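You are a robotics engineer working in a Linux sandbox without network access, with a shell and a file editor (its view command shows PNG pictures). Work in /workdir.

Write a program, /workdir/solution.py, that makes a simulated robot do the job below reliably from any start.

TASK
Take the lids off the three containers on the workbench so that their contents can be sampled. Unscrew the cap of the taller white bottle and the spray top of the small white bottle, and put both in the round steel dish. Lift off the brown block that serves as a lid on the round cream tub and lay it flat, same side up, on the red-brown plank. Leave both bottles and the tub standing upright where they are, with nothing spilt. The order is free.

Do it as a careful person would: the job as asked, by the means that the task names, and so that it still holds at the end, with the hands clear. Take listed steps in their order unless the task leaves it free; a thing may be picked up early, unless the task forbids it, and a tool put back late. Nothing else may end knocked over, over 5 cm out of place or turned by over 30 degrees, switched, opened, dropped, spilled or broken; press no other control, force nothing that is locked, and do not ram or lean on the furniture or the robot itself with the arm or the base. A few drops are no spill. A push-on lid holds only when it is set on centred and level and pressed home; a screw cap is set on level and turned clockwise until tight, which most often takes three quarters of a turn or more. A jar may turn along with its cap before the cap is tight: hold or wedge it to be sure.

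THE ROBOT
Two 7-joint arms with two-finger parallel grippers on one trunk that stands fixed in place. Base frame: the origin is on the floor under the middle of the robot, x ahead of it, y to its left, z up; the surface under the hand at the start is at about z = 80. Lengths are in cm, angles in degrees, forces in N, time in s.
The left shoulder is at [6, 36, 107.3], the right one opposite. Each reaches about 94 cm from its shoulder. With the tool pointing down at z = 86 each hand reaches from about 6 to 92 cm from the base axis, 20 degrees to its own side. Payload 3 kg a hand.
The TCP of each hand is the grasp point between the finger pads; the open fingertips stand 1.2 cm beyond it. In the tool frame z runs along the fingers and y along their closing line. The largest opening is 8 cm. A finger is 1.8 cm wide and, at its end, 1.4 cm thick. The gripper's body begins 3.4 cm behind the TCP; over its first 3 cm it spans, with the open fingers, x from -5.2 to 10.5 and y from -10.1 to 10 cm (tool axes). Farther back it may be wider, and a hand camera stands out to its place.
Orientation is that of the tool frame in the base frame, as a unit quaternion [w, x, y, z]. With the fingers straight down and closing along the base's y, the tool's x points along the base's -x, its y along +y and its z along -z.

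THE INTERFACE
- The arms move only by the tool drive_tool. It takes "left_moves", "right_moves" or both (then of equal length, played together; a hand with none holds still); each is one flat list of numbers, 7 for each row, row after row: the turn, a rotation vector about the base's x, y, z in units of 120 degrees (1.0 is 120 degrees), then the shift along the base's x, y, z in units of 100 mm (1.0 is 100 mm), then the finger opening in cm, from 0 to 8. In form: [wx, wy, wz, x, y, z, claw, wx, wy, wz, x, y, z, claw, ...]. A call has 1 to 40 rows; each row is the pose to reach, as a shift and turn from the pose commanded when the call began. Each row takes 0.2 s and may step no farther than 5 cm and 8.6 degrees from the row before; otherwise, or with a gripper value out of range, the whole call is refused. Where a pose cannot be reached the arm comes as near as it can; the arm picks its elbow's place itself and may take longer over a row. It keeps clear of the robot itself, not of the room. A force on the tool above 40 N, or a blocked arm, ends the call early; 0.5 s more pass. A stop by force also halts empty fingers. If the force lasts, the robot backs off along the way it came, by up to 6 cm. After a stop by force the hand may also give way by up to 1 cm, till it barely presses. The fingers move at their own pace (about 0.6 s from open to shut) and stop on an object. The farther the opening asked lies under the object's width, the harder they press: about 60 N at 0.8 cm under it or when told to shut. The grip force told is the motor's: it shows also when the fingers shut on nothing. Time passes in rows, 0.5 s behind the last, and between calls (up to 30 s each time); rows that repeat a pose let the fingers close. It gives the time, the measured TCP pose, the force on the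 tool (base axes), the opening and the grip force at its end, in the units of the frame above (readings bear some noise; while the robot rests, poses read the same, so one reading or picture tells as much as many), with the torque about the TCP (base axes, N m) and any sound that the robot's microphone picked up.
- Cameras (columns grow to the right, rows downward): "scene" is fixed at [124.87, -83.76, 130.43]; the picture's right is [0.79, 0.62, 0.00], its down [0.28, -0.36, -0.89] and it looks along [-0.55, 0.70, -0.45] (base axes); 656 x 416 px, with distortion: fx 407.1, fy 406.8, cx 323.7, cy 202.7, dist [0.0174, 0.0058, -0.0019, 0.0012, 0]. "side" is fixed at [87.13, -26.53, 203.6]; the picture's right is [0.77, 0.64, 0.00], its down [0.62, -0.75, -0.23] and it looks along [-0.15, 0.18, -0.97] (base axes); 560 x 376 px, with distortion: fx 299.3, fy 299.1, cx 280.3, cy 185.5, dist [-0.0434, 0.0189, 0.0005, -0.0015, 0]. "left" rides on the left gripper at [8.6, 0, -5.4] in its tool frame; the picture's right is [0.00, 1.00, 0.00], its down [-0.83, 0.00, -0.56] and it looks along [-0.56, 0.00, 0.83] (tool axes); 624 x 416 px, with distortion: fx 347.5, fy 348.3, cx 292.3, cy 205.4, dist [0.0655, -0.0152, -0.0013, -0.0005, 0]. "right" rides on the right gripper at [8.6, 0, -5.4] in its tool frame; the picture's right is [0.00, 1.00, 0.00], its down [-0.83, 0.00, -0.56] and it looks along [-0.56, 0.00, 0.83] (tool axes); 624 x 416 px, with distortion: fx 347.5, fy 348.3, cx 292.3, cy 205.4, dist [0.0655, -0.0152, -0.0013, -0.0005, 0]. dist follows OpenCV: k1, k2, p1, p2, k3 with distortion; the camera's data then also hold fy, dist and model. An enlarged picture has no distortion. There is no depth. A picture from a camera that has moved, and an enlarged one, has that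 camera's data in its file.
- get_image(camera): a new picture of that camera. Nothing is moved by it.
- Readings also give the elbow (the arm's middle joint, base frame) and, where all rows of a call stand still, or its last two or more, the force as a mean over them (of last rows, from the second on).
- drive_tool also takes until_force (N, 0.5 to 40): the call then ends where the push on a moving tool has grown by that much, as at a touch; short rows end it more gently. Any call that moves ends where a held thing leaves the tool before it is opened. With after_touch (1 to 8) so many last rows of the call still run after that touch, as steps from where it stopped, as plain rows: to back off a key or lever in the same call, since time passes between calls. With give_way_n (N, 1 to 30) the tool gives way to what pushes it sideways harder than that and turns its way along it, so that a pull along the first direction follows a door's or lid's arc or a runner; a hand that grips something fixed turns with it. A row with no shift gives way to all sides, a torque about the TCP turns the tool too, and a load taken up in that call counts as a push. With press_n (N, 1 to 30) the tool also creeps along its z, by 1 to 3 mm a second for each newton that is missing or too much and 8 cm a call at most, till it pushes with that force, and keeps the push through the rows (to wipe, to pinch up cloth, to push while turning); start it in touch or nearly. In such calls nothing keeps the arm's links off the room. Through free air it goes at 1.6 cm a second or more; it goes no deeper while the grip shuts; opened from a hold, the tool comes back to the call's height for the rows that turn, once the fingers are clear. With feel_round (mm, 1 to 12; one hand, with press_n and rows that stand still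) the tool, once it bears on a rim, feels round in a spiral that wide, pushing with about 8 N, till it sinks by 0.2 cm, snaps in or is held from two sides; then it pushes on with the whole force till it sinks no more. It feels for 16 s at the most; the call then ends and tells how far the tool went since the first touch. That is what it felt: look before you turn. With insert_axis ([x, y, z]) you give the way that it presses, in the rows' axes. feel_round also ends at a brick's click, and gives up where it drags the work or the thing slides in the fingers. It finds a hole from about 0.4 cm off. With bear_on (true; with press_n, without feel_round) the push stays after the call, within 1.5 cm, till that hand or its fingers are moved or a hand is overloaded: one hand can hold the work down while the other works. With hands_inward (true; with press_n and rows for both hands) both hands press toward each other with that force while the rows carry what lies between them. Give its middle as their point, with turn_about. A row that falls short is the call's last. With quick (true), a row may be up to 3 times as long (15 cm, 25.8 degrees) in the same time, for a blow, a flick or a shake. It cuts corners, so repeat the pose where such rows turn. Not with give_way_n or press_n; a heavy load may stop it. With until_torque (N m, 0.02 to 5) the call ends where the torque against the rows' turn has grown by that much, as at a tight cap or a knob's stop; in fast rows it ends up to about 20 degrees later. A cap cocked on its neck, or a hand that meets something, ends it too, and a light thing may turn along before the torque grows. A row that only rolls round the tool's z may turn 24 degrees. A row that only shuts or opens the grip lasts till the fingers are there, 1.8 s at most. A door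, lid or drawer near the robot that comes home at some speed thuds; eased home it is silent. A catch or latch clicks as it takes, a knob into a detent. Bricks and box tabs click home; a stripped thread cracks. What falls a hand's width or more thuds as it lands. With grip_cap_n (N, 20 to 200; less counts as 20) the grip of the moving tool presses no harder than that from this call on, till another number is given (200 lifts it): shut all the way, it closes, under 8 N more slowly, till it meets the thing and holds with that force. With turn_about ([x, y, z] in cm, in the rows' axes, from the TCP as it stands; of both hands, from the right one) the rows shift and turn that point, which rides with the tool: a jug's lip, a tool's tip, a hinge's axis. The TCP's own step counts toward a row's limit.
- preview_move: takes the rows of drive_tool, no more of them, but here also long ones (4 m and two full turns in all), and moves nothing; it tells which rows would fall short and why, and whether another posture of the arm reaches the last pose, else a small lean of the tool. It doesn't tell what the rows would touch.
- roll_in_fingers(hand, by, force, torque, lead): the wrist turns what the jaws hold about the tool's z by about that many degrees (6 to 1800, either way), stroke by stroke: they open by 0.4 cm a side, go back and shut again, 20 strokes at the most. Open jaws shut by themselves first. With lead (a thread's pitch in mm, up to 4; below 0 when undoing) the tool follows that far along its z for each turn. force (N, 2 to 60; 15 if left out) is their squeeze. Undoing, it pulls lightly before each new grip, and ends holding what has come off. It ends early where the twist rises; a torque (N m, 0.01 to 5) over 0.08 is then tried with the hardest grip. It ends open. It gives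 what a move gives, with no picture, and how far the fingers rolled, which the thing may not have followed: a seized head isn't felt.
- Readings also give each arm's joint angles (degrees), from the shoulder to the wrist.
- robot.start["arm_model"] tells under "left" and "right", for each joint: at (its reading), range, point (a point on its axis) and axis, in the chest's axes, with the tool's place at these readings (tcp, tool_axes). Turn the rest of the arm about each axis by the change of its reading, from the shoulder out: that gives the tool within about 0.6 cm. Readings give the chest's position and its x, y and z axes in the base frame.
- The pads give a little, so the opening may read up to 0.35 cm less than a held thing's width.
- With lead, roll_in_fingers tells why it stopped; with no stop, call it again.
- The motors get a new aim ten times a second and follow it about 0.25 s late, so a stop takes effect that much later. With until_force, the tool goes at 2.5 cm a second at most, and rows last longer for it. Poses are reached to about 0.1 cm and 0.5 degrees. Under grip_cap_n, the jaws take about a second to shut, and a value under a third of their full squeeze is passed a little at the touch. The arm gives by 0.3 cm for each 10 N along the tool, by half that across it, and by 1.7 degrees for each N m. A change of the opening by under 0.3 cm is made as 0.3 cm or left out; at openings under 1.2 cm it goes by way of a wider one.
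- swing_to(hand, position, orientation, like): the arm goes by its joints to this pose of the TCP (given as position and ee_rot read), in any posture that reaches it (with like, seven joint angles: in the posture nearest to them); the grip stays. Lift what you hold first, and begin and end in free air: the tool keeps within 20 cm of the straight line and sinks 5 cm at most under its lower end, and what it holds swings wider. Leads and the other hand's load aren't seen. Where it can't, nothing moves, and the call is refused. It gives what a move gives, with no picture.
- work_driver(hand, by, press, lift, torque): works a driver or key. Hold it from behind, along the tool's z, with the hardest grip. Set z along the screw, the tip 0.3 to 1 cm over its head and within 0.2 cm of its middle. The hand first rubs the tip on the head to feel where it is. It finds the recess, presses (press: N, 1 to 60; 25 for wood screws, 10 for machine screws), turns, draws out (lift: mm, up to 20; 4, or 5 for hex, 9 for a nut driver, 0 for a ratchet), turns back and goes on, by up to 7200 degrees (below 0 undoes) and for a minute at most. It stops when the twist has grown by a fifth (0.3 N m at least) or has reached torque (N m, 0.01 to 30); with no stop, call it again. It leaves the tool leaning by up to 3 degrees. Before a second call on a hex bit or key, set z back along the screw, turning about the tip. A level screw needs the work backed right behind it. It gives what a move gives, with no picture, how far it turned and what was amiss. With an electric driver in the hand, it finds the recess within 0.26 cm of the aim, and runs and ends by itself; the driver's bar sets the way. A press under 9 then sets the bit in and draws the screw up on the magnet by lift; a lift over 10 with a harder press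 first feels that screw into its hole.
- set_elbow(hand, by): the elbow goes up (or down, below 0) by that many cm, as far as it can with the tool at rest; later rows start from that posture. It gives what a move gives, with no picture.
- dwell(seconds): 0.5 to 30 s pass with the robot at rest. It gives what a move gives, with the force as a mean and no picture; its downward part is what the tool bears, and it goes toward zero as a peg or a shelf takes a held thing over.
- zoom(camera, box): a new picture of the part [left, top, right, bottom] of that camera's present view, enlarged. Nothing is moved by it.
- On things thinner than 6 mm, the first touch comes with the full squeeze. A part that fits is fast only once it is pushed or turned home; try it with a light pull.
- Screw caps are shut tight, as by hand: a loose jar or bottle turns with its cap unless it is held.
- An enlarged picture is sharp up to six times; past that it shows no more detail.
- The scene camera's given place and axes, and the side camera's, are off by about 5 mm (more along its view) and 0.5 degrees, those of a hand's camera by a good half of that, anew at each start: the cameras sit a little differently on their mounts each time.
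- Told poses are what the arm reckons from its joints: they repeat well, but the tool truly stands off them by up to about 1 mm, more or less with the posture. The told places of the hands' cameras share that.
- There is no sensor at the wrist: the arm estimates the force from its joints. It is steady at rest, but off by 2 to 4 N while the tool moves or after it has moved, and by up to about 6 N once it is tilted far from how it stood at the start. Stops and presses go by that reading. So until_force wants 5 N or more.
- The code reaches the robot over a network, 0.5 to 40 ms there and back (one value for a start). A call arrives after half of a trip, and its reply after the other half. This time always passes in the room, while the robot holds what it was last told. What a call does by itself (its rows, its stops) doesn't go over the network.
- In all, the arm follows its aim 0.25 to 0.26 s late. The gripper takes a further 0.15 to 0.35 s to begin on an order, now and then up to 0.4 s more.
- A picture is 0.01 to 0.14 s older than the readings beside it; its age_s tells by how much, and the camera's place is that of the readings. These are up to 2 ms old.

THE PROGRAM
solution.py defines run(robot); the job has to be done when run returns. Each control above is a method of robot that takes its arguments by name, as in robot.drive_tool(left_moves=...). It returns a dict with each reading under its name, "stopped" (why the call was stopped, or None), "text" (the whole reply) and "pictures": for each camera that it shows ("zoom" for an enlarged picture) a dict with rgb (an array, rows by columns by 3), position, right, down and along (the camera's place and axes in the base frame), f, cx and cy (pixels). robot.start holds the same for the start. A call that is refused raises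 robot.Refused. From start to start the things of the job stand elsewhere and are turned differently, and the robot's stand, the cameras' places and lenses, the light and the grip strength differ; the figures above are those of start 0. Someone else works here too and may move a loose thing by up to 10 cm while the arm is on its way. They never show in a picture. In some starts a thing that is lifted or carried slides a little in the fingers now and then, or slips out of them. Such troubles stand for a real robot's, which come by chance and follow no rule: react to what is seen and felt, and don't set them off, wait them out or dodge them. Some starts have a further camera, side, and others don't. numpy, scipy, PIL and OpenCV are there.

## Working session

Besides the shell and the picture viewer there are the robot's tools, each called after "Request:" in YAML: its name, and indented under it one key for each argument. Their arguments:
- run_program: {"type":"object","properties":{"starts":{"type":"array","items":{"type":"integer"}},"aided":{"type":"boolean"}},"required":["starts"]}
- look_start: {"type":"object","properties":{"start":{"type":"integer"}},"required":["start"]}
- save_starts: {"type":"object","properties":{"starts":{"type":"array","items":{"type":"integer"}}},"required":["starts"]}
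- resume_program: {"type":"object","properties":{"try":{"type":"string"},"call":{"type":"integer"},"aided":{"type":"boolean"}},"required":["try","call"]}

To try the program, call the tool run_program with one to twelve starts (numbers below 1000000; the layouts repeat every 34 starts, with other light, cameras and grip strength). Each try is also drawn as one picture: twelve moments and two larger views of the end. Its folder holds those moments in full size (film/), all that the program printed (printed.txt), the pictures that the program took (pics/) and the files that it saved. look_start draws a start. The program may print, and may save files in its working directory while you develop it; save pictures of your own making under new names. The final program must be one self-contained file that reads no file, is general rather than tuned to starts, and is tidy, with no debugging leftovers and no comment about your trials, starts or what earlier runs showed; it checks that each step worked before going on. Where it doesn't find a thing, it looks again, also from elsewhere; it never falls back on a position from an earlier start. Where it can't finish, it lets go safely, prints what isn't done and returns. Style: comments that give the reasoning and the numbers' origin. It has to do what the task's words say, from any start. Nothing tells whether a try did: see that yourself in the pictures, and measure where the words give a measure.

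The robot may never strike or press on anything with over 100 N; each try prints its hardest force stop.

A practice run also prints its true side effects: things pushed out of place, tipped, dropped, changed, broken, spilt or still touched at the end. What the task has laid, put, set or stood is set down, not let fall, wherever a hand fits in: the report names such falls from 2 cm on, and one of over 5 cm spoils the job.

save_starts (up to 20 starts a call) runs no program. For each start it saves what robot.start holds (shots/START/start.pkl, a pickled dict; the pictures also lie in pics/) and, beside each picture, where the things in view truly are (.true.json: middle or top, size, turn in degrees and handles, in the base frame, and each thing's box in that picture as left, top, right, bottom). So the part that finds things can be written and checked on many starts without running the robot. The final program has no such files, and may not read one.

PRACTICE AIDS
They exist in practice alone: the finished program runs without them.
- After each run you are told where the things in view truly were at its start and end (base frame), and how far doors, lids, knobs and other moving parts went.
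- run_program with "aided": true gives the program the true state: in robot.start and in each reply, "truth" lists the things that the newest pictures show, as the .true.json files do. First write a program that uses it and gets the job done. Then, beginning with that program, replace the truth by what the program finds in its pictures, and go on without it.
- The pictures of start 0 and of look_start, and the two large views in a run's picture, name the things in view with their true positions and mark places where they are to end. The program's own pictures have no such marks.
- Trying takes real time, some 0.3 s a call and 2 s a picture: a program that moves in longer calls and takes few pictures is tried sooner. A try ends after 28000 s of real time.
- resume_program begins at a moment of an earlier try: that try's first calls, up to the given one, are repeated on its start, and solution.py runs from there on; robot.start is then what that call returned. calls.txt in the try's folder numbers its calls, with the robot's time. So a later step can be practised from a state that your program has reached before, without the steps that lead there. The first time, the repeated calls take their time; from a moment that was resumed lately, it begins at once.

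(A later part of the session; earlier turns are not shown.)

```bash
cd /workdir && wc -l src/* dev/* 2>/dev/null && cat src/1_head.py src/2_kin.py
```

```text
      91 src/1_head.py
     186 src/2_kin.py
     276 src/3_vision.py
     210 src/3b_eyes.py
     243 src/4_plan.py
     139 src/5_motion.py
     339 src/6_task.py
     120 dev/base.py
       1 dev/build_aided.sh
       7 dev/data.py
      13 dev/f1.py
      21 dev/grid.py
       4 dev/hs.py
      69 dev/kin.py
      40 dev/lib0.py
   12396 dev/m_left.png
   11677 dev/m_scene.png
   11119 dev/m_side.png
       9 dev/mont.py
       6 dev/o0.txt
       5 dev/o1.txt
      63 dev/stub_eyes.py
      25 dev/t1.py
      14 dev/t2.py
      17 dev/t3.py
      15 dev/tab.py
    3814 dev/v.png
      15 dev/v1.py
      15 dev/v2.py
      24 dev/v3.py
       5 dev/v4.py
       9 dev/v5.py
      24 dev/vis.py
   41011 total
"""Open two bottles and a tub on a workbench with a two-armed robot.

The right hand lays the block on the plank.  Then, for each bottle, it holds the body from the side
while the left hand unscrews the top and sets it in the dish.  A bottle that the two hands cannot
work on where it stands is carried, just clear of the bench, to the nearest spot where they can, and
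is put back afterwards.  Things are found by fitting their outlines to the hand cameras' pictures,
and are looked at again before each approach and after each step.

Lengths are in cm, angles in degrees, forces in N.  The sizes of the things and of the hand's parts
were measured in enlarged pictures, unless a comment names another source.
"""
import collections
import itertools
from dataclasses import dataclass, replace

import cv2
import numpy as np
from scipy.optimize import least_squares
from scipy.spatial.transform import Rotation

BENCH = 80.0                    # height of the bench top, as given with the task
UP = np.array([0.0, 0.0, 1.0])


@dataclass(frozen=True)
class Bottle:
    lid: str            # name of its screw top
    radius: float       # of the body
    lid_radius: float
    grip_z: float       # TCP height over the bench at which the pads cover the top's ribbed band
    lean: float         # how far the turning hand leans away from the holding hand's camera


# The fingertips stand 1.2 beyond the TCP: at these heights they stay above the tall bottle's neck
# ring (13.1) and the small one's shoulder.  The holding hand's camera reaches 16.7 over the bench,
# higher than the small bottle; a lean of 22 degrees keeps the hands 1.2 apart there.
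BOTTLES = {"tall bottle": Bottle("cap", 2.45, 1.4, 14.55, 0.0),
           "spray bottle": Bottle("spray top", 1.9, 1.2, 10.05, 22.0)}
BLOCK = np.array([11.0, 6.2, 3.0])
PLANK = np.array([38.0, 9.5, 1.8])
TUB_HEIGHT = 8.5
DISH_FLOOR = 0.4    # its height over the bench, felt by setting things down
TOPS = [bottle.lid for bottle in BOTTLES.values()]

# For clearance, round things are stacks of upright posts: (radius, height of the top).
POSTS = {"tall bottle": [(2.5, 11.8), (1.5, 15.1)], "spray bottle": [(1.95, 8.8), (1.25, 12.4)],
         "tub": [(3.85, TUB_HEIGHT)], "dish": [(7.1, 3.8)], "cap": [(1.7, 2.8)], "spray top": [(2.1, 3.3)]}


class Trouble(Exception):
    """A step did not work out; the caller tidies up, looks again and may retry."""


def unit(v):
    return v / np.linalg.norm(v, axis=-1, keepdims=True)


def turn(axis, degrees):
    return Rotation.from_euler(axis, degrees, degrees=True).as_matrix()


def direction(heading):
    return turn("z", heading)[:, 0]


def bearing(v):
    return float(np.degrees(np.arctan2(v[1], v[0])))


def at_height(xy, height):
    return np.array([xy[0], xy[1], BENCH + height])


def distance(a, b):
    return float(np.hypot(a[0] - b[0], a[1] - b[1]))


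def offset_from(origin, place):
    """A place's offset along and across the heading of the place origin."""
    return (np.r_[place[:2] - origin[:2], 0.0] @ turn("z", origin[2]))[:2]


def pointing_down(heading, lean=0.0):
    """Tool axes with the fingers down and the camera looking along heading.  A positive lean tips
    the wrist that way, about the closing line, so that the pads stay upright."""
    return turn("z", heading) @ turn("y", lean) @ np.diag([-1.0, 1.0, -1.0])


def pointing_level(heading):
    """Tool axes with the fingers level along heading and the camera on top."""
    return turn("z", heading) @ np.array([[0.0, 0.0, 1.0], [0.0, -1.0, 0.0], [1.0, 0.0, 0.0]])


# ---------------------------------------------------------------- the robot's shape and kinematics

def box_surface(low, high, step):
    lines = [np.linspace(a, b, int(np.ceil((b - a) / step)) + 1) for a, b in zip(low, high)]
    grid = np.stack(np.meshgrid(*lines), -1).reshape(-1, 3)
    return grid[(np.isclose(grid, low) | np.isclose(grid, high)).any(1)]


def hand_balls():
    """The hand as balls (x, y, z, radius) in the tool frame; flat faces are balls of no radius."""
    body = box_surface((-2.0, -10.1, -11.0), (2.0, 10.1, -3.4), 2.1)
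    back_box = box_surface((-5.2, -1.7, -8.3), (-2.9, 1.7, -4.6), 2.1)
    faces = np.vstack([body, back_box])
    camera = [(9.2, 0, -6.8, 1.9), (6.3, 0, -8.2, 0.7), (4.0, 0, -9.1, 0.7)]
    fingers = [(0, side * y, z, 1.2) for side in (-1, 1) for y, z in ((4.7, 0.0), (5.6, -2.2))]
    flange = [(0, 0, -back, 4.5) for back in (14.5, 17.5, 20.5, 23.0, 25.0)]
    grip_handle = [(x, side * 6.5, -13.1, 2.3) for side in (-1, 1) for x in (-1.3, 1.3)]
    return np.vstack([np.c_[faces, np.zeros(len(faces))], camera, fingers, flange, grip_handle])


HAND = hand_balls()


def finger_balls(opening):
    """The two fingers at that opening, with 0.3 to spare."""
    return np.array([(0, side * (opening / 2 + out), z, radius) for side in (-1, 1)
                     for out, z, radius in ((0.7, 0.5, 1.5), (0.8, -0.6, 1.5), (1.5, -2.0, 1.7), (1.9, -3.2, 1.8))])


def post_clearance(centres, radii, posts):
    """Least gap between balls (..., n, 3) and upright posts (rows of x, y, radius, top z)."""
    out = np.linalg.norm(centres[..., None, :2] - posts[:, :2], axis=-1) - posts[:, 2]
    over = centres[..., None, 2] - posts[:, 3]
    gap = np.hypot(np.maximum(out, 0), np.maximum(over, 0)) + np.minimum(np.maximum(out, over), 0)
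    return (gap.min(-1, initial=99.0) - radii).min(-1)


def placed(balls, pose):
    return pose[0] + balls[:, :3] @ pose[1].T


def hand_clearance(poses, posts, balls=HAND):
    """Least gap between the hand alone and the posts, for each pose (position, axes)."""
    return post_clearance(np.array([placed(balls, pose) for pose in poses]), balls[:, 3], posts)


def between(start, end, step, step_degrees):
    """Poses along the straight way from start to end, without the first."""
    shift = end[0] - start[0]
    swing = Rotation.from_matrix(end[1] @ start[1].T).as_rotvec()
    n = int(np.ceil(max(1.0, np.linalg.norm(shift) / step, np.degrees(np.linalg.norm(swing)) / step_degrees)))
    return [(start[0] + shift * t, Rotation.from_rotvec(swing * t).as_matrix() @ start[1])
            for t in np.arange(1, n + 1) / n]


def along(poses, step=4.0, step_degrees=15.0):
    """The way through the poses, filled in."""
    return poses[:1] + [pose for a, b in zip(poses, poses[1:]) for pose in between(a, b, step, step_degrees)]


class Kinematics:
    """One arm, from the joint axes in robot.start.  Methods take many sets of joint angles at once."""

    # Kept from each joint's ends.  The elbow is at full stretch at 27 degrees, where the arm
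    # cannot follow a line any more, so it keeps 30 from its lower end at 6.
    KEEP = np.array([[8, 8, 8, 30, 8, 8, 8], [8] * 7]).T * [1, -1]

    def __init__(self, start, side):
        model = start["arm_model"][side]
        chest, chest_axes = np.array(start["chest position"]), np.array(start["chest axes"])
        self.at = np.array(model["at"])
        self.limits = np.array(model["range"]) + self.KEEP
        self.point = np.array(model["point"]) @ chest_axes + chest
        self.axis = unit(np.array(model["axis"]) @ chest_axes)
        self.tcp = np.array(model["tcp"]) @ chest_axes + chest
        self.tool = Rotation.from_matrix((np.array(model["tool_axes"]) @ chest_axes).T).as_matrix()
        self.shoulder = self.point[0]

        # Balls round the links: (joints that carry it, centre, radius).  The forearm's slim end
        # runs 8 to one side of its axis; the last joint's motor lies 10.7 behind the flange.
        p, a = self.point, self.axis
        forearm = a[4] * np.sign(a[4] @ (p[4] - p[3]))
        balls = [(2, p[1] + (p[2] - p[1]) * t, 6.5) for t in (0.0, 0.25, 0.5, 0.75)]
        balls += [(3, p[3] + d * a[3], 6.0) for d in (-5.5, 0.0, 5.5)]
        balls += [(4, p[4] - d * forearm, 5.8) for d in (35, 30, 25, 20)]
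        balls += [(5, p[4] - d * forearm + 8 * a[5], 4.0) for d in (16, 11, 6)]
        balls += [(5, p[4] + d * a[5], 5.3) for d in (0, 4, 8)]
        balls += [(6, (p[4] + p[6] - 10.7 * self.tool[:, 2]) / 2, 4.8)]
        balls += [(7, self.tcp + self.tool @ ball[:3], ball[3]) for ball in HAND]
        self.link, self.centre, self.radius = (np.array(column) for column in zip(*balls))

    def frames(self, q):
        """Rotation and shift of each link from where it stood in the model."""
        angles = np.radians(np.atleast_2d(q) - self.at)
        rotations, shifts = [np.broadcast_to(np.eye(3), (len(angles), 3, 3))], [np.zeros((len(angles), 3))]
        for angle, axis, point in zip(angles.T[..., None, None], self.axis, self.point):
            cross = np.cross(np.eye(3), axis)
            joint = np.eye(3) + np.sin(angle) * cross + (1 - np.cos(angle)) * (cross @ cross)
            shifts.append(shifts[-1] + np.einsum("nij,nj->ni", rotations[-1], point - joint @ point))
            rotations.append(rotations[-1] @ joint)
        return np.stack(rotations, 1), np.stack(shifts, 1)

    def balls(self, q):
        rotations, shifts = self.frames(q)
        return np.einsum("nkij,kj->nki", rotations[:, self.link], self.centre) + shifts[:, self.link]

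    def pose(self, q):
        rotations, shifts = self.frames(q)
        return rotations[0, 7] @ self.tcp + shifts[0, 7], rotations[0, 7] @ self.tool

    def solve(self, pose, q, steps=30):
        """Damped least squares from each first guess in q; gives the angles and which arrived."""
        q = np.array(np.atleast_2d(q), float)
        lever = 30.0                            # cm that weigh as much as a radian
        for _ in range(steps):
            rotations, shifts = self.frames(q)
            tcp = rotations[:, 7] @ self.tcp + shifts[:, 7]
            twist = Rotation.from_matrix(pose[1] @ (rotations[:, 7] @ self.tool).transpose(0, 2, 1))
            error = np.c_[(pose[0] - tcp) / lever, twist.as_rotvec()]
            arrived = np.linalg.norm(error, axis=1) < 3e-3
            if arrived.all():
                break
            axes = np.einsum("nkij,kj->nki", rotations[:, :7], self.axis)
            points = np.einsum("nkij,kj->nki", rotations[:, :7], self.point) + shifts[:, :7]
            jacobian = np.concatenate([np.cross(axes, tcp[:, None] - points) / lever, axes], 2)
            damped = jacobian.transpose(0, 2, 1) @ jacobian + 2e-3 * np.eye(6)
            step = (jacobian @ np.linalg.solve(damped, error[..., None]))[..., 0]
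            step /= np.maximum(1, np.abs(step).max(1, keepdims=True) / 0.4)
            q = np.clip(q + np.degrees(step), *self.limits.T)
        return q, arrived

    def guesses(self, pose):
        """First guesses with the elbow up: turned toward the pose or swung out to either side."""
        toward = bearing(pose[0] - self.shoulder) * self.axis[0, 2]
        if pose[1][2, 2] < -0.5:                # fingers down: wrist straight, hand at any roll
            return np.array([[toward + out, 20, -out, 100, 0, 60, roll]
                             for out in (0, -25, 25) for roll in (-160, -45, 70)])
        return np.array([[toward + out, 55, -out, 90, twist, 55, 0]
                         for out in (-40, -15, 10, 35) for twist in (-120, 120)])

    def follow(self, poses, q=None):
        """Joint paths (path, pose, joint) through all the poses, one for each guess that gets through."""
        q, arrived = self.solve(poses[0], self.guesses(poses[0]) if q is None else q)
        paths = q[arrived, None]
        for pose in poses[1:]:
            if len(paths):
                q, arrived = self.solve(pose, paths[:, -1], steps=12)
                smooth = np.abs(q - paths[:, -1]).max(1) < 35
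                paths = np.concatenate([paths, q[:, None]], 1)[arrived & smooth]
        return paths

    def slack(self, path):
        """How many degrees the joints keep in hand along a path."""
        return float(np.minimum(path - self.limits[:, 0], self.limits[:, 1] - path).min())

    def room(self, path, posts, other=None):
        """Least gap, along a joint path, to the posts, of the links to the bench, and to the other
        arm (its balls' centres and radii).  Links must keep 2 more from the other arm than from
        things, as the robot picks its elbow itself; the gap between the hands is fixed by design."""
        centres = self.balls(path)
        links = self.link < 7
        gaps = [post_clearance(centres, self.radius, posts).min(),
                (centres[:, links, 2] - self.radius[links]).min() - BENCH]
        if other is not None:
            big = other[1] > 3
            apart = np.linalg.norm(centres[:, :, None] - other[0][big], axis=-1) - other[1][big]
            gaps.append((apart.min(-1) - self.radius).min() - 2)
            big = self.radius > 3
            apart = np.linalg.norm(centres[:, big, None] - other[0], axis=-1) - other[1]
            gaps.append((apart.min(-1) - self.radius[big]).min() - 2)
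        return float(min(gaps))

    def best_path(self, poses, posts, other=None, q=None):
        """The roomiest joint path through the poses as (merit, path); None if none keeps MARGIN."""
        best = None
        for path in self.follow(poses, q):
            room = self.room(path, posts, other)
            merit = min(room, 3.0) + min(self.slack(path), 20.0) / 10 - np.abs(path[:, 2]).mean() / 200
            if room >= MARGIN and (best is None or merit > best[0]):
                best = merit, path
        return best


MARGIN = 1.0        # least planned gap: things are located to about 0.3, the arm model is good to 0.6
```

```bash
cd /workdir && cat src/3_vision.py src/3b_eyes.py
```

```text
# ---------------------------------------------------------------- pictures

def lathe(*profile):
    """Points on a round, convex part, from its (radius, height) pairs."""
    angles = np.linspace(0, 2 * np.pi, 48, endpoint=False)
    return np.vstack([np.c_[r * np.cos(angles), r * np.sin(angles), np.full(len(angles), z)] for r, z in profile])


def cuboid(size):
    return box_surface(size * [-0.5, -0.5, 0], size * [0.5, 0.5, 1], 2.5)


def lying(parts, radius, length):
    """The parts on their side, with the axis along x."""
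    return [part @ turn("y", 90).T + [-length / 2, 0, radius] for part in parts]


@dataclass(frozen=True, eq=False)
class Shape:
    parts: list         # convex parts as points, from the middle of the foot
    colour: str         # the map of a View in which it stands out
    slack: float        # how far off its outline may be at the first, coarse search
    headings: tuple = (0,)


TALL_BODY = [lathe((2.25, 0), (2.45, 0.25), (2.45, 10.4), (1.15, 12.7)), lathe((1.35, 12.95), (1.35, 13.15))]
SPRAY_BODY = [lathe((1.8, 0), (1.9, 0.15), (1.9, 7.7), (0.95, 8.9))]
CAP = [lathe((1.4, 0), (1.4, 1.5), (1.3, 1.6))]
SPRAY_TOP = [lathe((1.2, 0), (1.2, 1.25), (1.05, 1.4)), lathe((0.78, 1.8), (0.78, 3.0), (0.65, 3.15))]
SHAPES = {
    "tall bottle": [Shape(TALL_BODY + [part + 13.5 * UP for part in CAP], "pale", 0.6)],
    "spray bottle": [Shape(SPRAY_BODY + [part + 9.1 * UP for part in SPRAY_TOP], "pale", 0.5)],
    "open tall bottle": [Shape(TALL_BODY + [lathe((1.15, 13.15), (1.15, 14.8))], "pale", 0.6)],
    "open spray bottle": [Shape(SPRAY_BODY + [lathe((0.95, 8.9), (0.95, 10.2))], "pale", 0.5)],
    "tub": [Shape([lathe((3.35, 0), (3.82, TUB_HEIGHT))], "pale", 0.8)],
    "dish": [Shape([lathe((4.2, 0), (7.0, 3.8))], "pale", 1.0)],
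    "plank": [Shape([cuboid(PLANK)], "red", 1.8, tuple(range(0, 180, 10)))],
    "block": [Shape([cuboid(BLOCK)], "cork", 0.9, tuple(range(0, 180, 15)))],
    "cap": [Shape(CAP, "pale", 0.4), Shape(lying(CAP, 1.4, 1.6), "pale", 0.4, tuple(range(0, 180, 30)))],
    "spray top": [Shape(SPRAY_TOP, "pale", 0.4), Shape(lying(SPRAY_TOP, 1.2, 3.2), "pale", 0.4, tuple(range(0, 360, 30)))],
}


def sample(image, pixels):
    """The image's values at the pixels (..., 2); NaN outside it."""
    flat = np.clip(pixels, -9, 9999).astype(np.float32).reshape(len(pixels), -1, 2)
    return cv2.remap(image, flat, None, cv2.INTER_LINEAR, borderValue=np.nan).reshape(pixels.shape[:-1])


class View:
    """A hand camera's picture, rid of distortion, as maps that are 0 on the bench and near 1 on the
    things.  They come from logarithms of colour ratios less the bench's own, so that brightness,
    shadows and the camera's colour cast drop out."""

    def __init__(self, picture, mount, robot_balls):
        self.told = np.array(picture["position"]), np.column_stack([picture[k] for k in ("right", "down", "along")])
        self.mount = mount          # the camera's shift and turn from its told place; shared by its views
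        self.f = np.array([picture["f"], picture.get("fy", picture["f"])])
        self.centre = np.array([picture["cx"], picture["cy"]])
        matrix = np.array([[self.f[0], 0, self.centre[0]], [0, self.f[1], self.centre[1]], [0, 0, 1]])
        rgb = picture["rgb"].astype(np.float32)
        source = cv2.initUndistortRectifyMap(matrix, np.array(picture.get("dist", np.zeros(5)), float), None, matrix,
                                             rgb.shape[1::-1], cv2.CV_32FC1)
        rgb = cv2.remap(rgb, *source, cv2.INTER_LINEAR, borderMode=cv2.BORDER_REPLICATE)
        self.hidden = np.uint8(cv2.remap(np.ones(rgb.shape[:2], np.float32), *source, cv2.INTER_LINEAR) < 1)
        self.settle()
        for ball in robot_balls:
            self.hide_ball(ball[:3], ball[3])

        red, green, blue = np.moveaxis(np.log(cv2.GaussianBlur(rgb, (0, 0), 0.6) + 8), 2, 0)
        orange, yellow = red - blue, green - (red + blue) / 2
        # The bench is the commonest orange thing in view; the plank, as orange, is 0.2 less yellow.
        bench = (self.hidden == 0) & (orange > 0.7 * np.percentile(orange[self.hidden == 0], 85))
        bench &= yellow > np.percentile(yellow[bench], 80) - 0.08
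        orange, yellow = orange - np.median(orange[bench]), yellow - np.median(yellow[bench])
        speckle = np.abs(green - cv2.GaussianBlur(green, (0, 0), 2.0))
        speckle = cv2.GaussianBlur(cv2.medianBlur(speckle, 5), (0, 0), 1.0)
        cork = np.clip(cv2.GaussianBlur(yellow, (0, 0), 1.0) / 0.05, -0.5, 1) + np.clip(speckle / 0.03, 0, 1)
        self.maps = {"pale": np.clip(-orange / 0.55, -0.1, 1), "red": np.clip(-yellow / 0.15, 0, 1),
                     "cork": cork / 2, "grey": green}

    def settle(self):
        """Take up the mount's present estimate."""
        self.position = self.told[0] + self.told[1] @ self.mount[:3]
        self.axes = self.told[1] @ Rotation.from_rotvec(self.mount[3:], degrees=True).as_matrix()

    def depth(self, points):
        return (points - self.position) @ self.axes[:, 2]

    def project(self, points):
        local = (points - self.position) @ self.axes
        return local[..., :2] / np.maximum(local[..., 2:], 0.01) * self.f + self.centre

    def on_bench(self, pixels):
        rays = np.c_[(pixels - self.centre) / self.f, np.ones(len(pixels))] @ self.axes.T
        return self.position[:2] + rays[:, :2] * (BENCH - self.position[2]) / rays[:, 2:]

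    def hide_ball(self, centre, radius):
        points = centre + radius * BALL
        points = points[self.depth(points) > 1.0]
        if len(points) > 2:
            cv2.fillConvexPoly(self.hidden, cv2.convexHull(np.int32(self.project(points))), 1)

    def hulls(self, shape, place):
        """Each part's silhouette as (corners in the room, corners in the picture)."""
        hulls = []
        for part in shape.parts:
            points = part @ turn("z", place[2]).T + at_height(place, place[3])
            points = points[self.depth(points) > 2.0]
            if len(points) > 2:
                pixels = self.project(points).astype(np.float32)
                order = cv2.convexHull(pixels, returnPoints=False)[:, 0]
                hulls.append((points[order], pixels[order]))
        return hulls

    def outline(self, shape, place, count):
        """About count points in the room that lie on a thing's silhouette, and its outward normals
        in the picture there."""
        hulls = self.hulls(shape, place)
        points, normals = [np.zeros((0, 3))], [np.zeros((0, 2))]
        sides = [np.linalg.norm(np.roll(corners, -1, 0) - corners, axis=1) for corners, _ in hulls]
        for i, (corners, pixels) in enumerate(hulls):
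            ends = np.cumsum(sides[i])
            at = np.arange(0, ends[-1] - 1e-6, sides[0].sum() / count)
            k = np.searchsorted(ends, at, side="right")
            edge, flat = (np.roll(corners, -1, 0) - corners)[k], (np.roll(pixels, -1, 0) - pixels)[k]
            found = corners[k] + edge * (1 - (ends[k] - at) / sides[i][k])[:, None]
            free = [all(cv2.pointPolygonTest(other, pixel, True) < -1 for j, (_, other) in enumerate(hulls) if j != i)
                    for pixel in self.project(found).tolist()]
            points.append(found[free])
            normals.append(unit(flat[free][:, ::-1] * [1, -1]))
        return np.vstack(points), np.vstack(normals)

    def masked(self, colour, others=()):
        """A map with NaN where the robot or one of the other things (shape, place) is."""
        hidden = np.zeros_like(self.hidden)
        for shape, place in others:
            for _, pixels in self.hulls(shape, place):
                cv2.fillConvexPoly(hidden, np.int32(np.round(pixels)), 1)
        hidden = cv2.dilate(hidden, np.ones((3, 3), np.uint8)) | self.hidden
        return np.where(hidden, np.float32(np.nan), self.maps[colour])


BALL = unit(box_surface((-1, -1, -1), (1, 1, 1), 0.7))


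def calibrate(views, mounts):
    """Find how the hand cameras really sit, from marks on the bench that several pictures show.
    The pictures are laid flat on the bench; a patch must then fall on the same spot in each."""
    cell, half, reach = 0.125, 20, 12           # patches 5 wide, sought within 1.5
    grid = np.stack(np.meshgrid(np.arange(40, 105, cell), np.arange(-70, 85, cell), BENCH, indexing="ij"), -1)[:, :, 0]
    flats = []
    for view in views:
        texture = view.maps["grey"] - cv2.GaussianBlur(view.maps["grey"], (0, 0), 5)
        bare = (view.hidden == 0) & (view.maps["pale"] < 0.3) & (cv2.blur(view.maps["red"], (15, 15)) < 0.5)
        bare = cv2.erode(np.uint8(bare), np.ones((7, 7), np.uint8))
        flat = sample(np.where(bare, texture, np.float32(np.nan)), view.project(grid))
        flat[view.depth(grid) > 70] = np.nan
        flats.append(flat)
    matches = []
    for a, b in itertools.combinations(range(len(views)), 2):
        pairs = []
        for i, j in itertools.product(*(range(half + reach, size - half - reach, 30) for size in grid.shape[:2])):
            patch = flats[a][i - half:i + half + 1, j - half:j + half + 1]
            field = flats[b][i - half - reach:i + half + reach + 1, j - half - reach:j + half + reach + 1]
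            if np.isfinite(patch).all() and np.isfinite(field).all():
                score = cv2.matchTemplate(field, patch, cv2.TM_CCOEFF_NORMED)
                _, best, _, (v, u) = cv2.minMaxLoc(score)
                if best > 0.55 and 0 < min(u, v) and max(u, v) < 2 * reach:
                    off = [u + vertex(*score[u - 1:u + 2, v]) - reach, v + vertex(*score[u, v - 1:v + 2]) - reach, 0]
                    pairs.append([views[a].project(grid[i, j]), views[b].project(grid[i, j] + cell * np.array(off))])
        if pairs:
            matches.append((views[a], views[b], np.array(pairs)))

    def misfit(values):
        mounts[:] = values.reshape(mounts.shape)
        for view in views:
            view.settle()
        # Marks are found to about 0.1; the task gives the mounts' spread as 0.3 and 0.3 degrees.
        gaps = [(a.on_bench(pairs[:, 0]) - b.on_bench(pairs[:, 1])).ravel() / 0.1 for a, b, pairs in matches]
        return np.concatenate([*gaps, values / 0.3])

    misfit(least_squares(misfit, np.zeros(mounts.size), loss="soft_l1").x)
    return matches  #dev


def vertex(before, peak, after):
    """Where the parabola through three values one step apart has its top, from the middle one."""
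    return np.clip((after - before) / np.maximum(2 * (2 * peak - before - after), 1e-9), -0.5, 0.5)


@dataclass
class Fit:
    shape: Shape
    place: np.ndarray
    support: float      # share of the visible outline along which the pictures show an edge
    seen: float         # how much of the outline is visible, summed over the pictures


def fit_outline(scenes, shape, place, reach):
    """Move a thing's outline onto the edges in the scenes (view, map), from up to reach away."""
    start, place = place, np.array(place, float)
    count = 100
    for spread in (reach, reach / 2, reach / 4, 0.25, 0.25):
        slopes, offsets, strong, tolerances, seen = [], [], [], [], 0.0
        for view, image in scenes:
            points, normals = view.outline(shape, place, count)
            pixels = view.project(points)
            visible = np.isfinite(sample(image, pixels)) if len(points) else []
            if np.sum(visible) < 8:
                continue
            share = 1 / len(points)
            points, normals, pixels = points[visible], normals[visible], pixels[visible]
            scale = view.f[0] / np.median(view.depth(points))           # pixels a cm
            gap = int(np.clip(0.1 * scale, 1, 3)) + 1 + (shape.colour == "cork")
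            span = int(max(3, spread * scale))
            steps = np.arange(-span - gap - 1, span + gap + 2)
            profile = sample(image, pixels[:, None] + steps[:, None] * normals[:, None])
            drop = profile[:, :-2 * gap] - profile[:, 2 * gap:]
            clear = np.isfinite(drop[:, span + 1])
            drop = np.nan_to_num(np.abs(drop) if shape.colour == "grey" else drop)
            steps = steps[gap:-gap]
            k = 1 + np.argmax((drop * np.exp(-0.5 * (steps / span) ** 2))[:, 1:-1], axis=1)
            rows = np.arange(len(k))
            offset = steps[k] + vertex(drop[rows, k - 1], drop[rows, k], drop[rows, k + 1])
            # How far each point's pixel goes along its normal for a cm in x or y, or a degree.
            swirl = np.radians(np.cross(UP, points - at_height(place, 0))) * (len(shape.headings) > 1)
            slope = [((view.project(points + 0.01 * move) - pixels) * normals).sum(1) / 0.01
                     for move in ([1, 0, 0] * np.ones(3), [0, 1, 0] * np.ones(3), swirl)]
            slopes.append(np.column_stack(slope)[clear])
            offsets.append(offset[clear])
            strong.append(drop[rows, k][clear] > 0.12)
            tolerances.append(np.full(clear.sum(), max(1.3, 0.22 * shape.slack * scale) + (shape.colour == "cork")))
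            seen += share * clear.sum()
        if not seen:
            return Fit(shape, place, 0.0, 0.0)
        slopes, offsets, strong, tolerances = map(np.concatenate, (slopes, offsets, strong, tolerances))
        # Robust least squares; a weak pull toward the start settles what the pictures leave open.
        step, stay = np.zeros(3), np.diag([4.0, 4.0, 0.1])
        for loosen in (4, 2, 1, 1):
            weights = strong / tolerances ** 2 / (1 + ((offsets - slopes @ step) / (loosen * tolerances)) ** 2) ** 2
            step = np.linalg.solve(slopes.T * weights @ slopes + stay, slopes.T * weights @ offsets + stay @ (start - place)[:3])
        place[:3] += step
    return Fit(shape, place, float(np.mean(strong & (np.abs(offsets - slopes @ step) < tolerances))), seen)


def search(scenes, shape, low, high, foot):
    """The likeliest places for a thing between the corners low and high, best first: those where its
    colour fills the outline and stops there.  The outline hardly changes over a tile of 10 by 10."""
    cell = min(1.0, shape.slack * 1.25)
    spots = np.stack(np.meshgrid(*(np.arange(a, b + cell, cell) for a, b in zip(low, high))), -1).reshape(-1, 2)
    middles = np.c_[spots, np.full(len(spots), BENCH + foot + shape.parts[0][:, 2].mean())]
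    tiles = np.unique((spots - low) // 10, axis=0, return_inverse=True)[1].ravel()
    scores = np.zeros((len(spots), len(shape.headings)))
    for view, image in scenes:
        inner = sample(image, view.project(middles))
        hopeful = ~(inner < 0.2) & (np.abs(view.project(middles) / view.centre - 1).max(1) < 1.3)
        for tile in np.unique(tiles[hopeful]):
            chosen = np.flatnonzero(hopeful & (tiles == tile))
            anchor = spots[chosen].mean(0)
            for k, heading in enumerate(shape.headings):
                points, normals = view.outline(shape, [*anchor, heading, foot], 40)
                if len(points):
                    pixels = view.project(points + np.c_[spots[chosen] - anchor, np.zeros(len(chosen))][:, None])
                    across = normals * (shape.slack * view.f[0] / view.depth(points))[:, None]
                    drop = sample(image, pixels - across) - sample(image, pixels + across)
                    drop = np.abs(drop) if shape.colour == "grey" else drop
                    scores[chosen, k] += np.nansum(np.clip(drop, -0.35, 0.35), axis=1) / len(points)
    places = []
    while len(places) < 4 and scores.max() > 0.08:
        i, k = np.unravel_index(np.argmax(scores), scores.shape)
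        places.append(np.array([*spots[i], shape.headings[k], foot]))
        scores[np.linalg.norm(spots - spots[i], axis=1) < 3 * shape.slack] = 0
    return places


# ---------------------------------------------------------------- finding things

WORKSPACE = np.array([[42.0, -62.0], [98.0, 80.0]])     # the part of the bench that the arms reach
MOVED = 0.8         # a thing found this far from where it was has been moved; fits are good to 0.3
SURE = 0.6          # support of a good fit; a thing's outline laid on another thing gets less than 0.5

# Spots that each hand looks at, and from which heading.  Together they cover the workspace from
# several sides, which the cameras' calibration needs too.
SURVEY = {"left": [((66, 48), 30), ((68, 28), -35), ((66, 18), -90)],
          "right": [((72, -34), -30), ((73, -24), 25), ((72, -12), 70)]}


class Eyes:
    """Keeps job.things true to what the hand cameras see."""

    def __init__(self, job):
        self.job, self.things = job, job.things
        self.mounts = np.zeros((2, 6))
        self.lies = {}              # name: the one of its shapes in which it was found
        self.overview = []          # the survey's views

    def view_of(self, hand, picture):
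        other = self.job.other(hand)
        centres, radii = other.balls
        arm = other.kin.link < 7
        # The other arm's links and hand with 1 to spare, and all four fingers.
        balls = [np.c_[centres[arm], radii[arm] + 1], np.c_[placed(HAND, other.pose), HAND[:, 3] + 1][HAND[:, 2] < -3]]
        for either in (hand, other):
            fingers = finger_balls(either.read("finger_gap"))
            balls.append(np.c_[placed(fingers, either.pose), fingers[:, 3]])
        return View(picture, self.mounts[int(hand.side == "right")], np.vstack(balls))

    def snap(self, hand):
        self.job.call("get_image", camera=hand.side)
        return self.view_of(hand, self.job.reading["pictures"][hand.side])

    def shapes(self, name):
        return SHAPES["open " + name if name in self.job.opened else name]

    def shape(self, name):
        return self.lies.get(name) or self.shapes(name)[0]

    def scenes(self, views, name, colour):
        """The views with the other things blanked out: they hide this one, or have its colour.
        What it stands on or in does neither."""
        under = {"block": ("tub", "plank"), "cap": ("dish", "plank"), "spray top": ("dish", "plank")}.get(name, ("plank",))
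        others = [(self.shape(key), place) for key, place in self.things.items() if key != name and key not in under]
        return [(view, view.masked(colour, others)) for view in views]

    def haunts(self, name):
        """How and where a thing may lie, as (shape, height of its foot, corners of the area)."""
        def round_about(key, reach):
            return self.things[key][:2] + [[-reach], [reach]]

        shapes = self.shapes(name)
        haunts = [(shape, 0.0, WORKSPACE) for shape in shapes]
        if name == "block":
            haunts += [(shapes[0], foot, round_about(key, reach)) for key, foot, reach in
                       (("tub", TUB_HEIGHT, 4), ("plank", PLANK[2], 19)) if key in self.things]
        if name in TOPS and "dish" in self.things:
            # The steel is as pale as the tops: there they show by light and shade only.
            haunts += [(replace(shape, colour="grey"), DISH_FLOOR, round_about("dish", 3.5)) for shape in shapes]
        return haunts

    def rests(self, name, place):
        """Whether a thing could be at this place: on what gives its foot that height, and not inside another."""
        if name == "block" and "plank" in self.things and place[3] < TUB_HEIGHT:
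            off = np.abs(offset_from(self.things["plank"], place))
            if (off < PLANK[:2] / 2).all() != (place[3] > 0):
                return False
        if name in TOPS and "dish" in self.things:
            out = distance(place, self.things["dish"])
            if out > 3.8 if place[3] > 0 else out < 5.0:
                return False
        solid = [key for key in self.things if key != name and key in (*BOTTLES, "tub")]
        return name == "block" or all(distance(place, self.things[key]) > POSTS[key][0][0] + 0.7 for key in solid)

    def find(self, name, views, area=WORKSPACE, least_seen=1.2):
        """The best fit of a thing within the area, if it is a good one."""
        fits = []
        for shape, foot, corners in self.haunts(name):
            low, high = np.maximum(corners[0], area[0]), np.minimum(corners[1], area[1])
            if (low < high).all():
                scenes = self.scenes(views, name, shape.colour)
                fits += [fit_outline(scenes, shape, place, 2 * shape.slack) for place in search(scenes, shape, low, high, foot)]
        fits = [fit for fit in fits if fit.seen >= least_seen and self.rests(name, fit.place)]
        best = max(fits, key=lambda fit: fit.support - 0.1 / fit.seen, default=None)
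        self.log(name, fits)  #dev
        return best if best and best.support >= (0.4 if name == "tub" else SURE) else None      # the block hides the tub's rim

    def log(self, name, fits):  #dev
        self.last_fits = sorted(fits, key=lambda f: -f.support)  #dev

    def note(self, name, fit):
        if name == "dish" and name in self.things:
            for lid in TOPS:
                if self.job.in_dish(lid):           # goes where the dish goes
                    self.things[lid] = self.things[lid] + np.r_[(fit.place - self.things[name])[:2], 0, 0]
        self.things[name] = fit.place
        if name in TOPS:
            self.lies[name] = fit.shape
        self.job.lost.discard(name)

    def survey(self):
        """Look the whole bench over, calibrate the cameras and find the things."""
        job = self.job
        views = [self.view_of(hand, job.robot.start["pictures"][hand.side]) for hand in (job.left, job.right)]
        for hand in (job.left, job.right):
            views += self.tour(hand, SURVEY[hand.side], HIGH_VIEWS)
            hand.park()
        calibrate(views, self.mounts)
        self.overview = views
        self.identify(views)

    def identify(self, views):
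        # The most distinct things first: once known, they are blanked out for the others.
        names = ("plank", "tall bottle", "dish", "spray bottle", "tub", "block")
        for name in names:
            fit = self.find(name, views)
            if fit:
                self.note(name, fit)
        for name in names:
            if name in self.things:
                shape = self.shape(name)
                self.note(name, fit_outline(self.scenes(views, name, shape.colour), shape, self.things[name], 0.6))
            else:
                self.job.lost.add(name)

    def tour(self, hand, stations, ranges):
        """A view from each station (spot, heading) that the arm can get to."""
        for spot, heading in stations:
            poses = viewpoints(np.array(spot), (heading,), ranges)
            if hand.reaches(poses):
                hand.visit(poses)
                yield self.snap(hand)

    def hunt(self, name):
        """Seek a lost thing: from several sides of where it last was, then all over the bench."""
        job, views = self.job, []
        last = self.things.get(name)
        rightward = last[1] < -5 if last is not None else name in ("plank", "block", "tub")
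        for hand in (job.right, job.left) if rightward else (job.left, job.right):
            job.other(hand).park()
            mirror = 1 if hand is job.left else -1
            near = [] if last is None else [(last[:2], mirror * heading) for heading in (-30, 25, -90, -140)]
            far = [(spot, heading - mirror * 20) for spot, heading in SURVEY[hand.side]]
            for view in self.tour(hand, near + far, HIGH_VIEWS + NEAR_VIEWS):
                views.append(view)
                fit = len(views) >= 2 and self.find(name, views[-4:])
                if fit:
                    return self.note(name, fit)
        raise Trouble(f"the {name} cannot be found")

    def look(self, hand, need, held=None):
        """One picture: measure the thing that is needed afresh, and see whether the others are still
        in their places.  Gives the view."""
        view = self.snap(hand)
        for name in sorted(self.things, key=lambda key: key != need):
            if name != held and (name == need or name not in TOPS):
                self.follow(view, name, name == need)
        if need in self.job.lost:
            raise Trouble(f"the {need} is not where it was")
        return view

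    def follow(self, view, name, needed):
        shape, place = self.shape(name), self.things[name]
        if not needed and view.depth(at_height(place, 0)) > 65:
            return
        scenes = self.scenes([view], name, shape.colour)
        fit = fit_outline(scenes, shape, place, 2 * shape.slack)
        self.log(name, [fit])  #dev
        if fit.seen < (0.15 if needed else 0.6):
            return                                  # out of sight: nothing new is known
        moved = distance(fit.place, place) > MOVED
        if fit.support >= SURE - 0.15 * (needed and not moved):
            if needed or moved and distance(fit.place, place) > 2 * MOVED:
                self.note(name, fit)
            return
        # Its outline is not there.  The task says that things are moved by 10 at most.
        found = self.find(name, [view], place[:2] + [[-13], [13]], least_seen=0.5)
        if found and (needed or distance(found.place, place) > 2 * MOVED):
            self.note(name, found)
        elif needed or self.is_gone(view, scenes[0][1], shape, place):
            self.job.lost.add(name)

    @staticmethod
    def is_gone(view, image, shape, place):
        """Whether the bench shows where the thing should be."""
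        points, _ = view.outline(shape, place, 40)
        inside = sample(image, view.project((points + points.mean(0)) / 2))
        return np.mean(inside < 0.15) > 0.6

    def top_is_on(self, view, name):
        """Whether a bottle that is seen from above ends in a white face, not in a dark opening or thin air."""
        place, (body, *_, top) = self.things[name], SHAPES[name][0].parts
        disc = lathe((0.45, 0))[::4]
        face = view.project(at_height(place, top[:, 2].max()) + disc)
        flank = view.project(at_height(place, 0) + body * [0.5, 0.5, 1])
        white = np.exp(view.maps["grey"]) * view.maps["pale"]
        self.ratio = np.nanmean(sample(white, face)) / np.nanpercentile(sample(white, flank), 80)  #dev
        return np.nanmean(sample(white, face)) > 0.7 * np.nanpercentile(sample(white, flank), 80)

    def is_bare(self, spot):
        """Whether the survey showed bench all round a spot, but for where the known things stood."""
        ring = at_height(spot, 0) + lathe((2.0, 0), (4.0, 0))[::4]
        shown = [sample(view.masked("pale"), view.project(ring)) < 0.3 for view in self.overview]
        known = post_clearance(ring[:, None], 0.0, posts_of(self.things)) < 1.0
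        return bool((np.any(shown, axis=0) | known).all())
```

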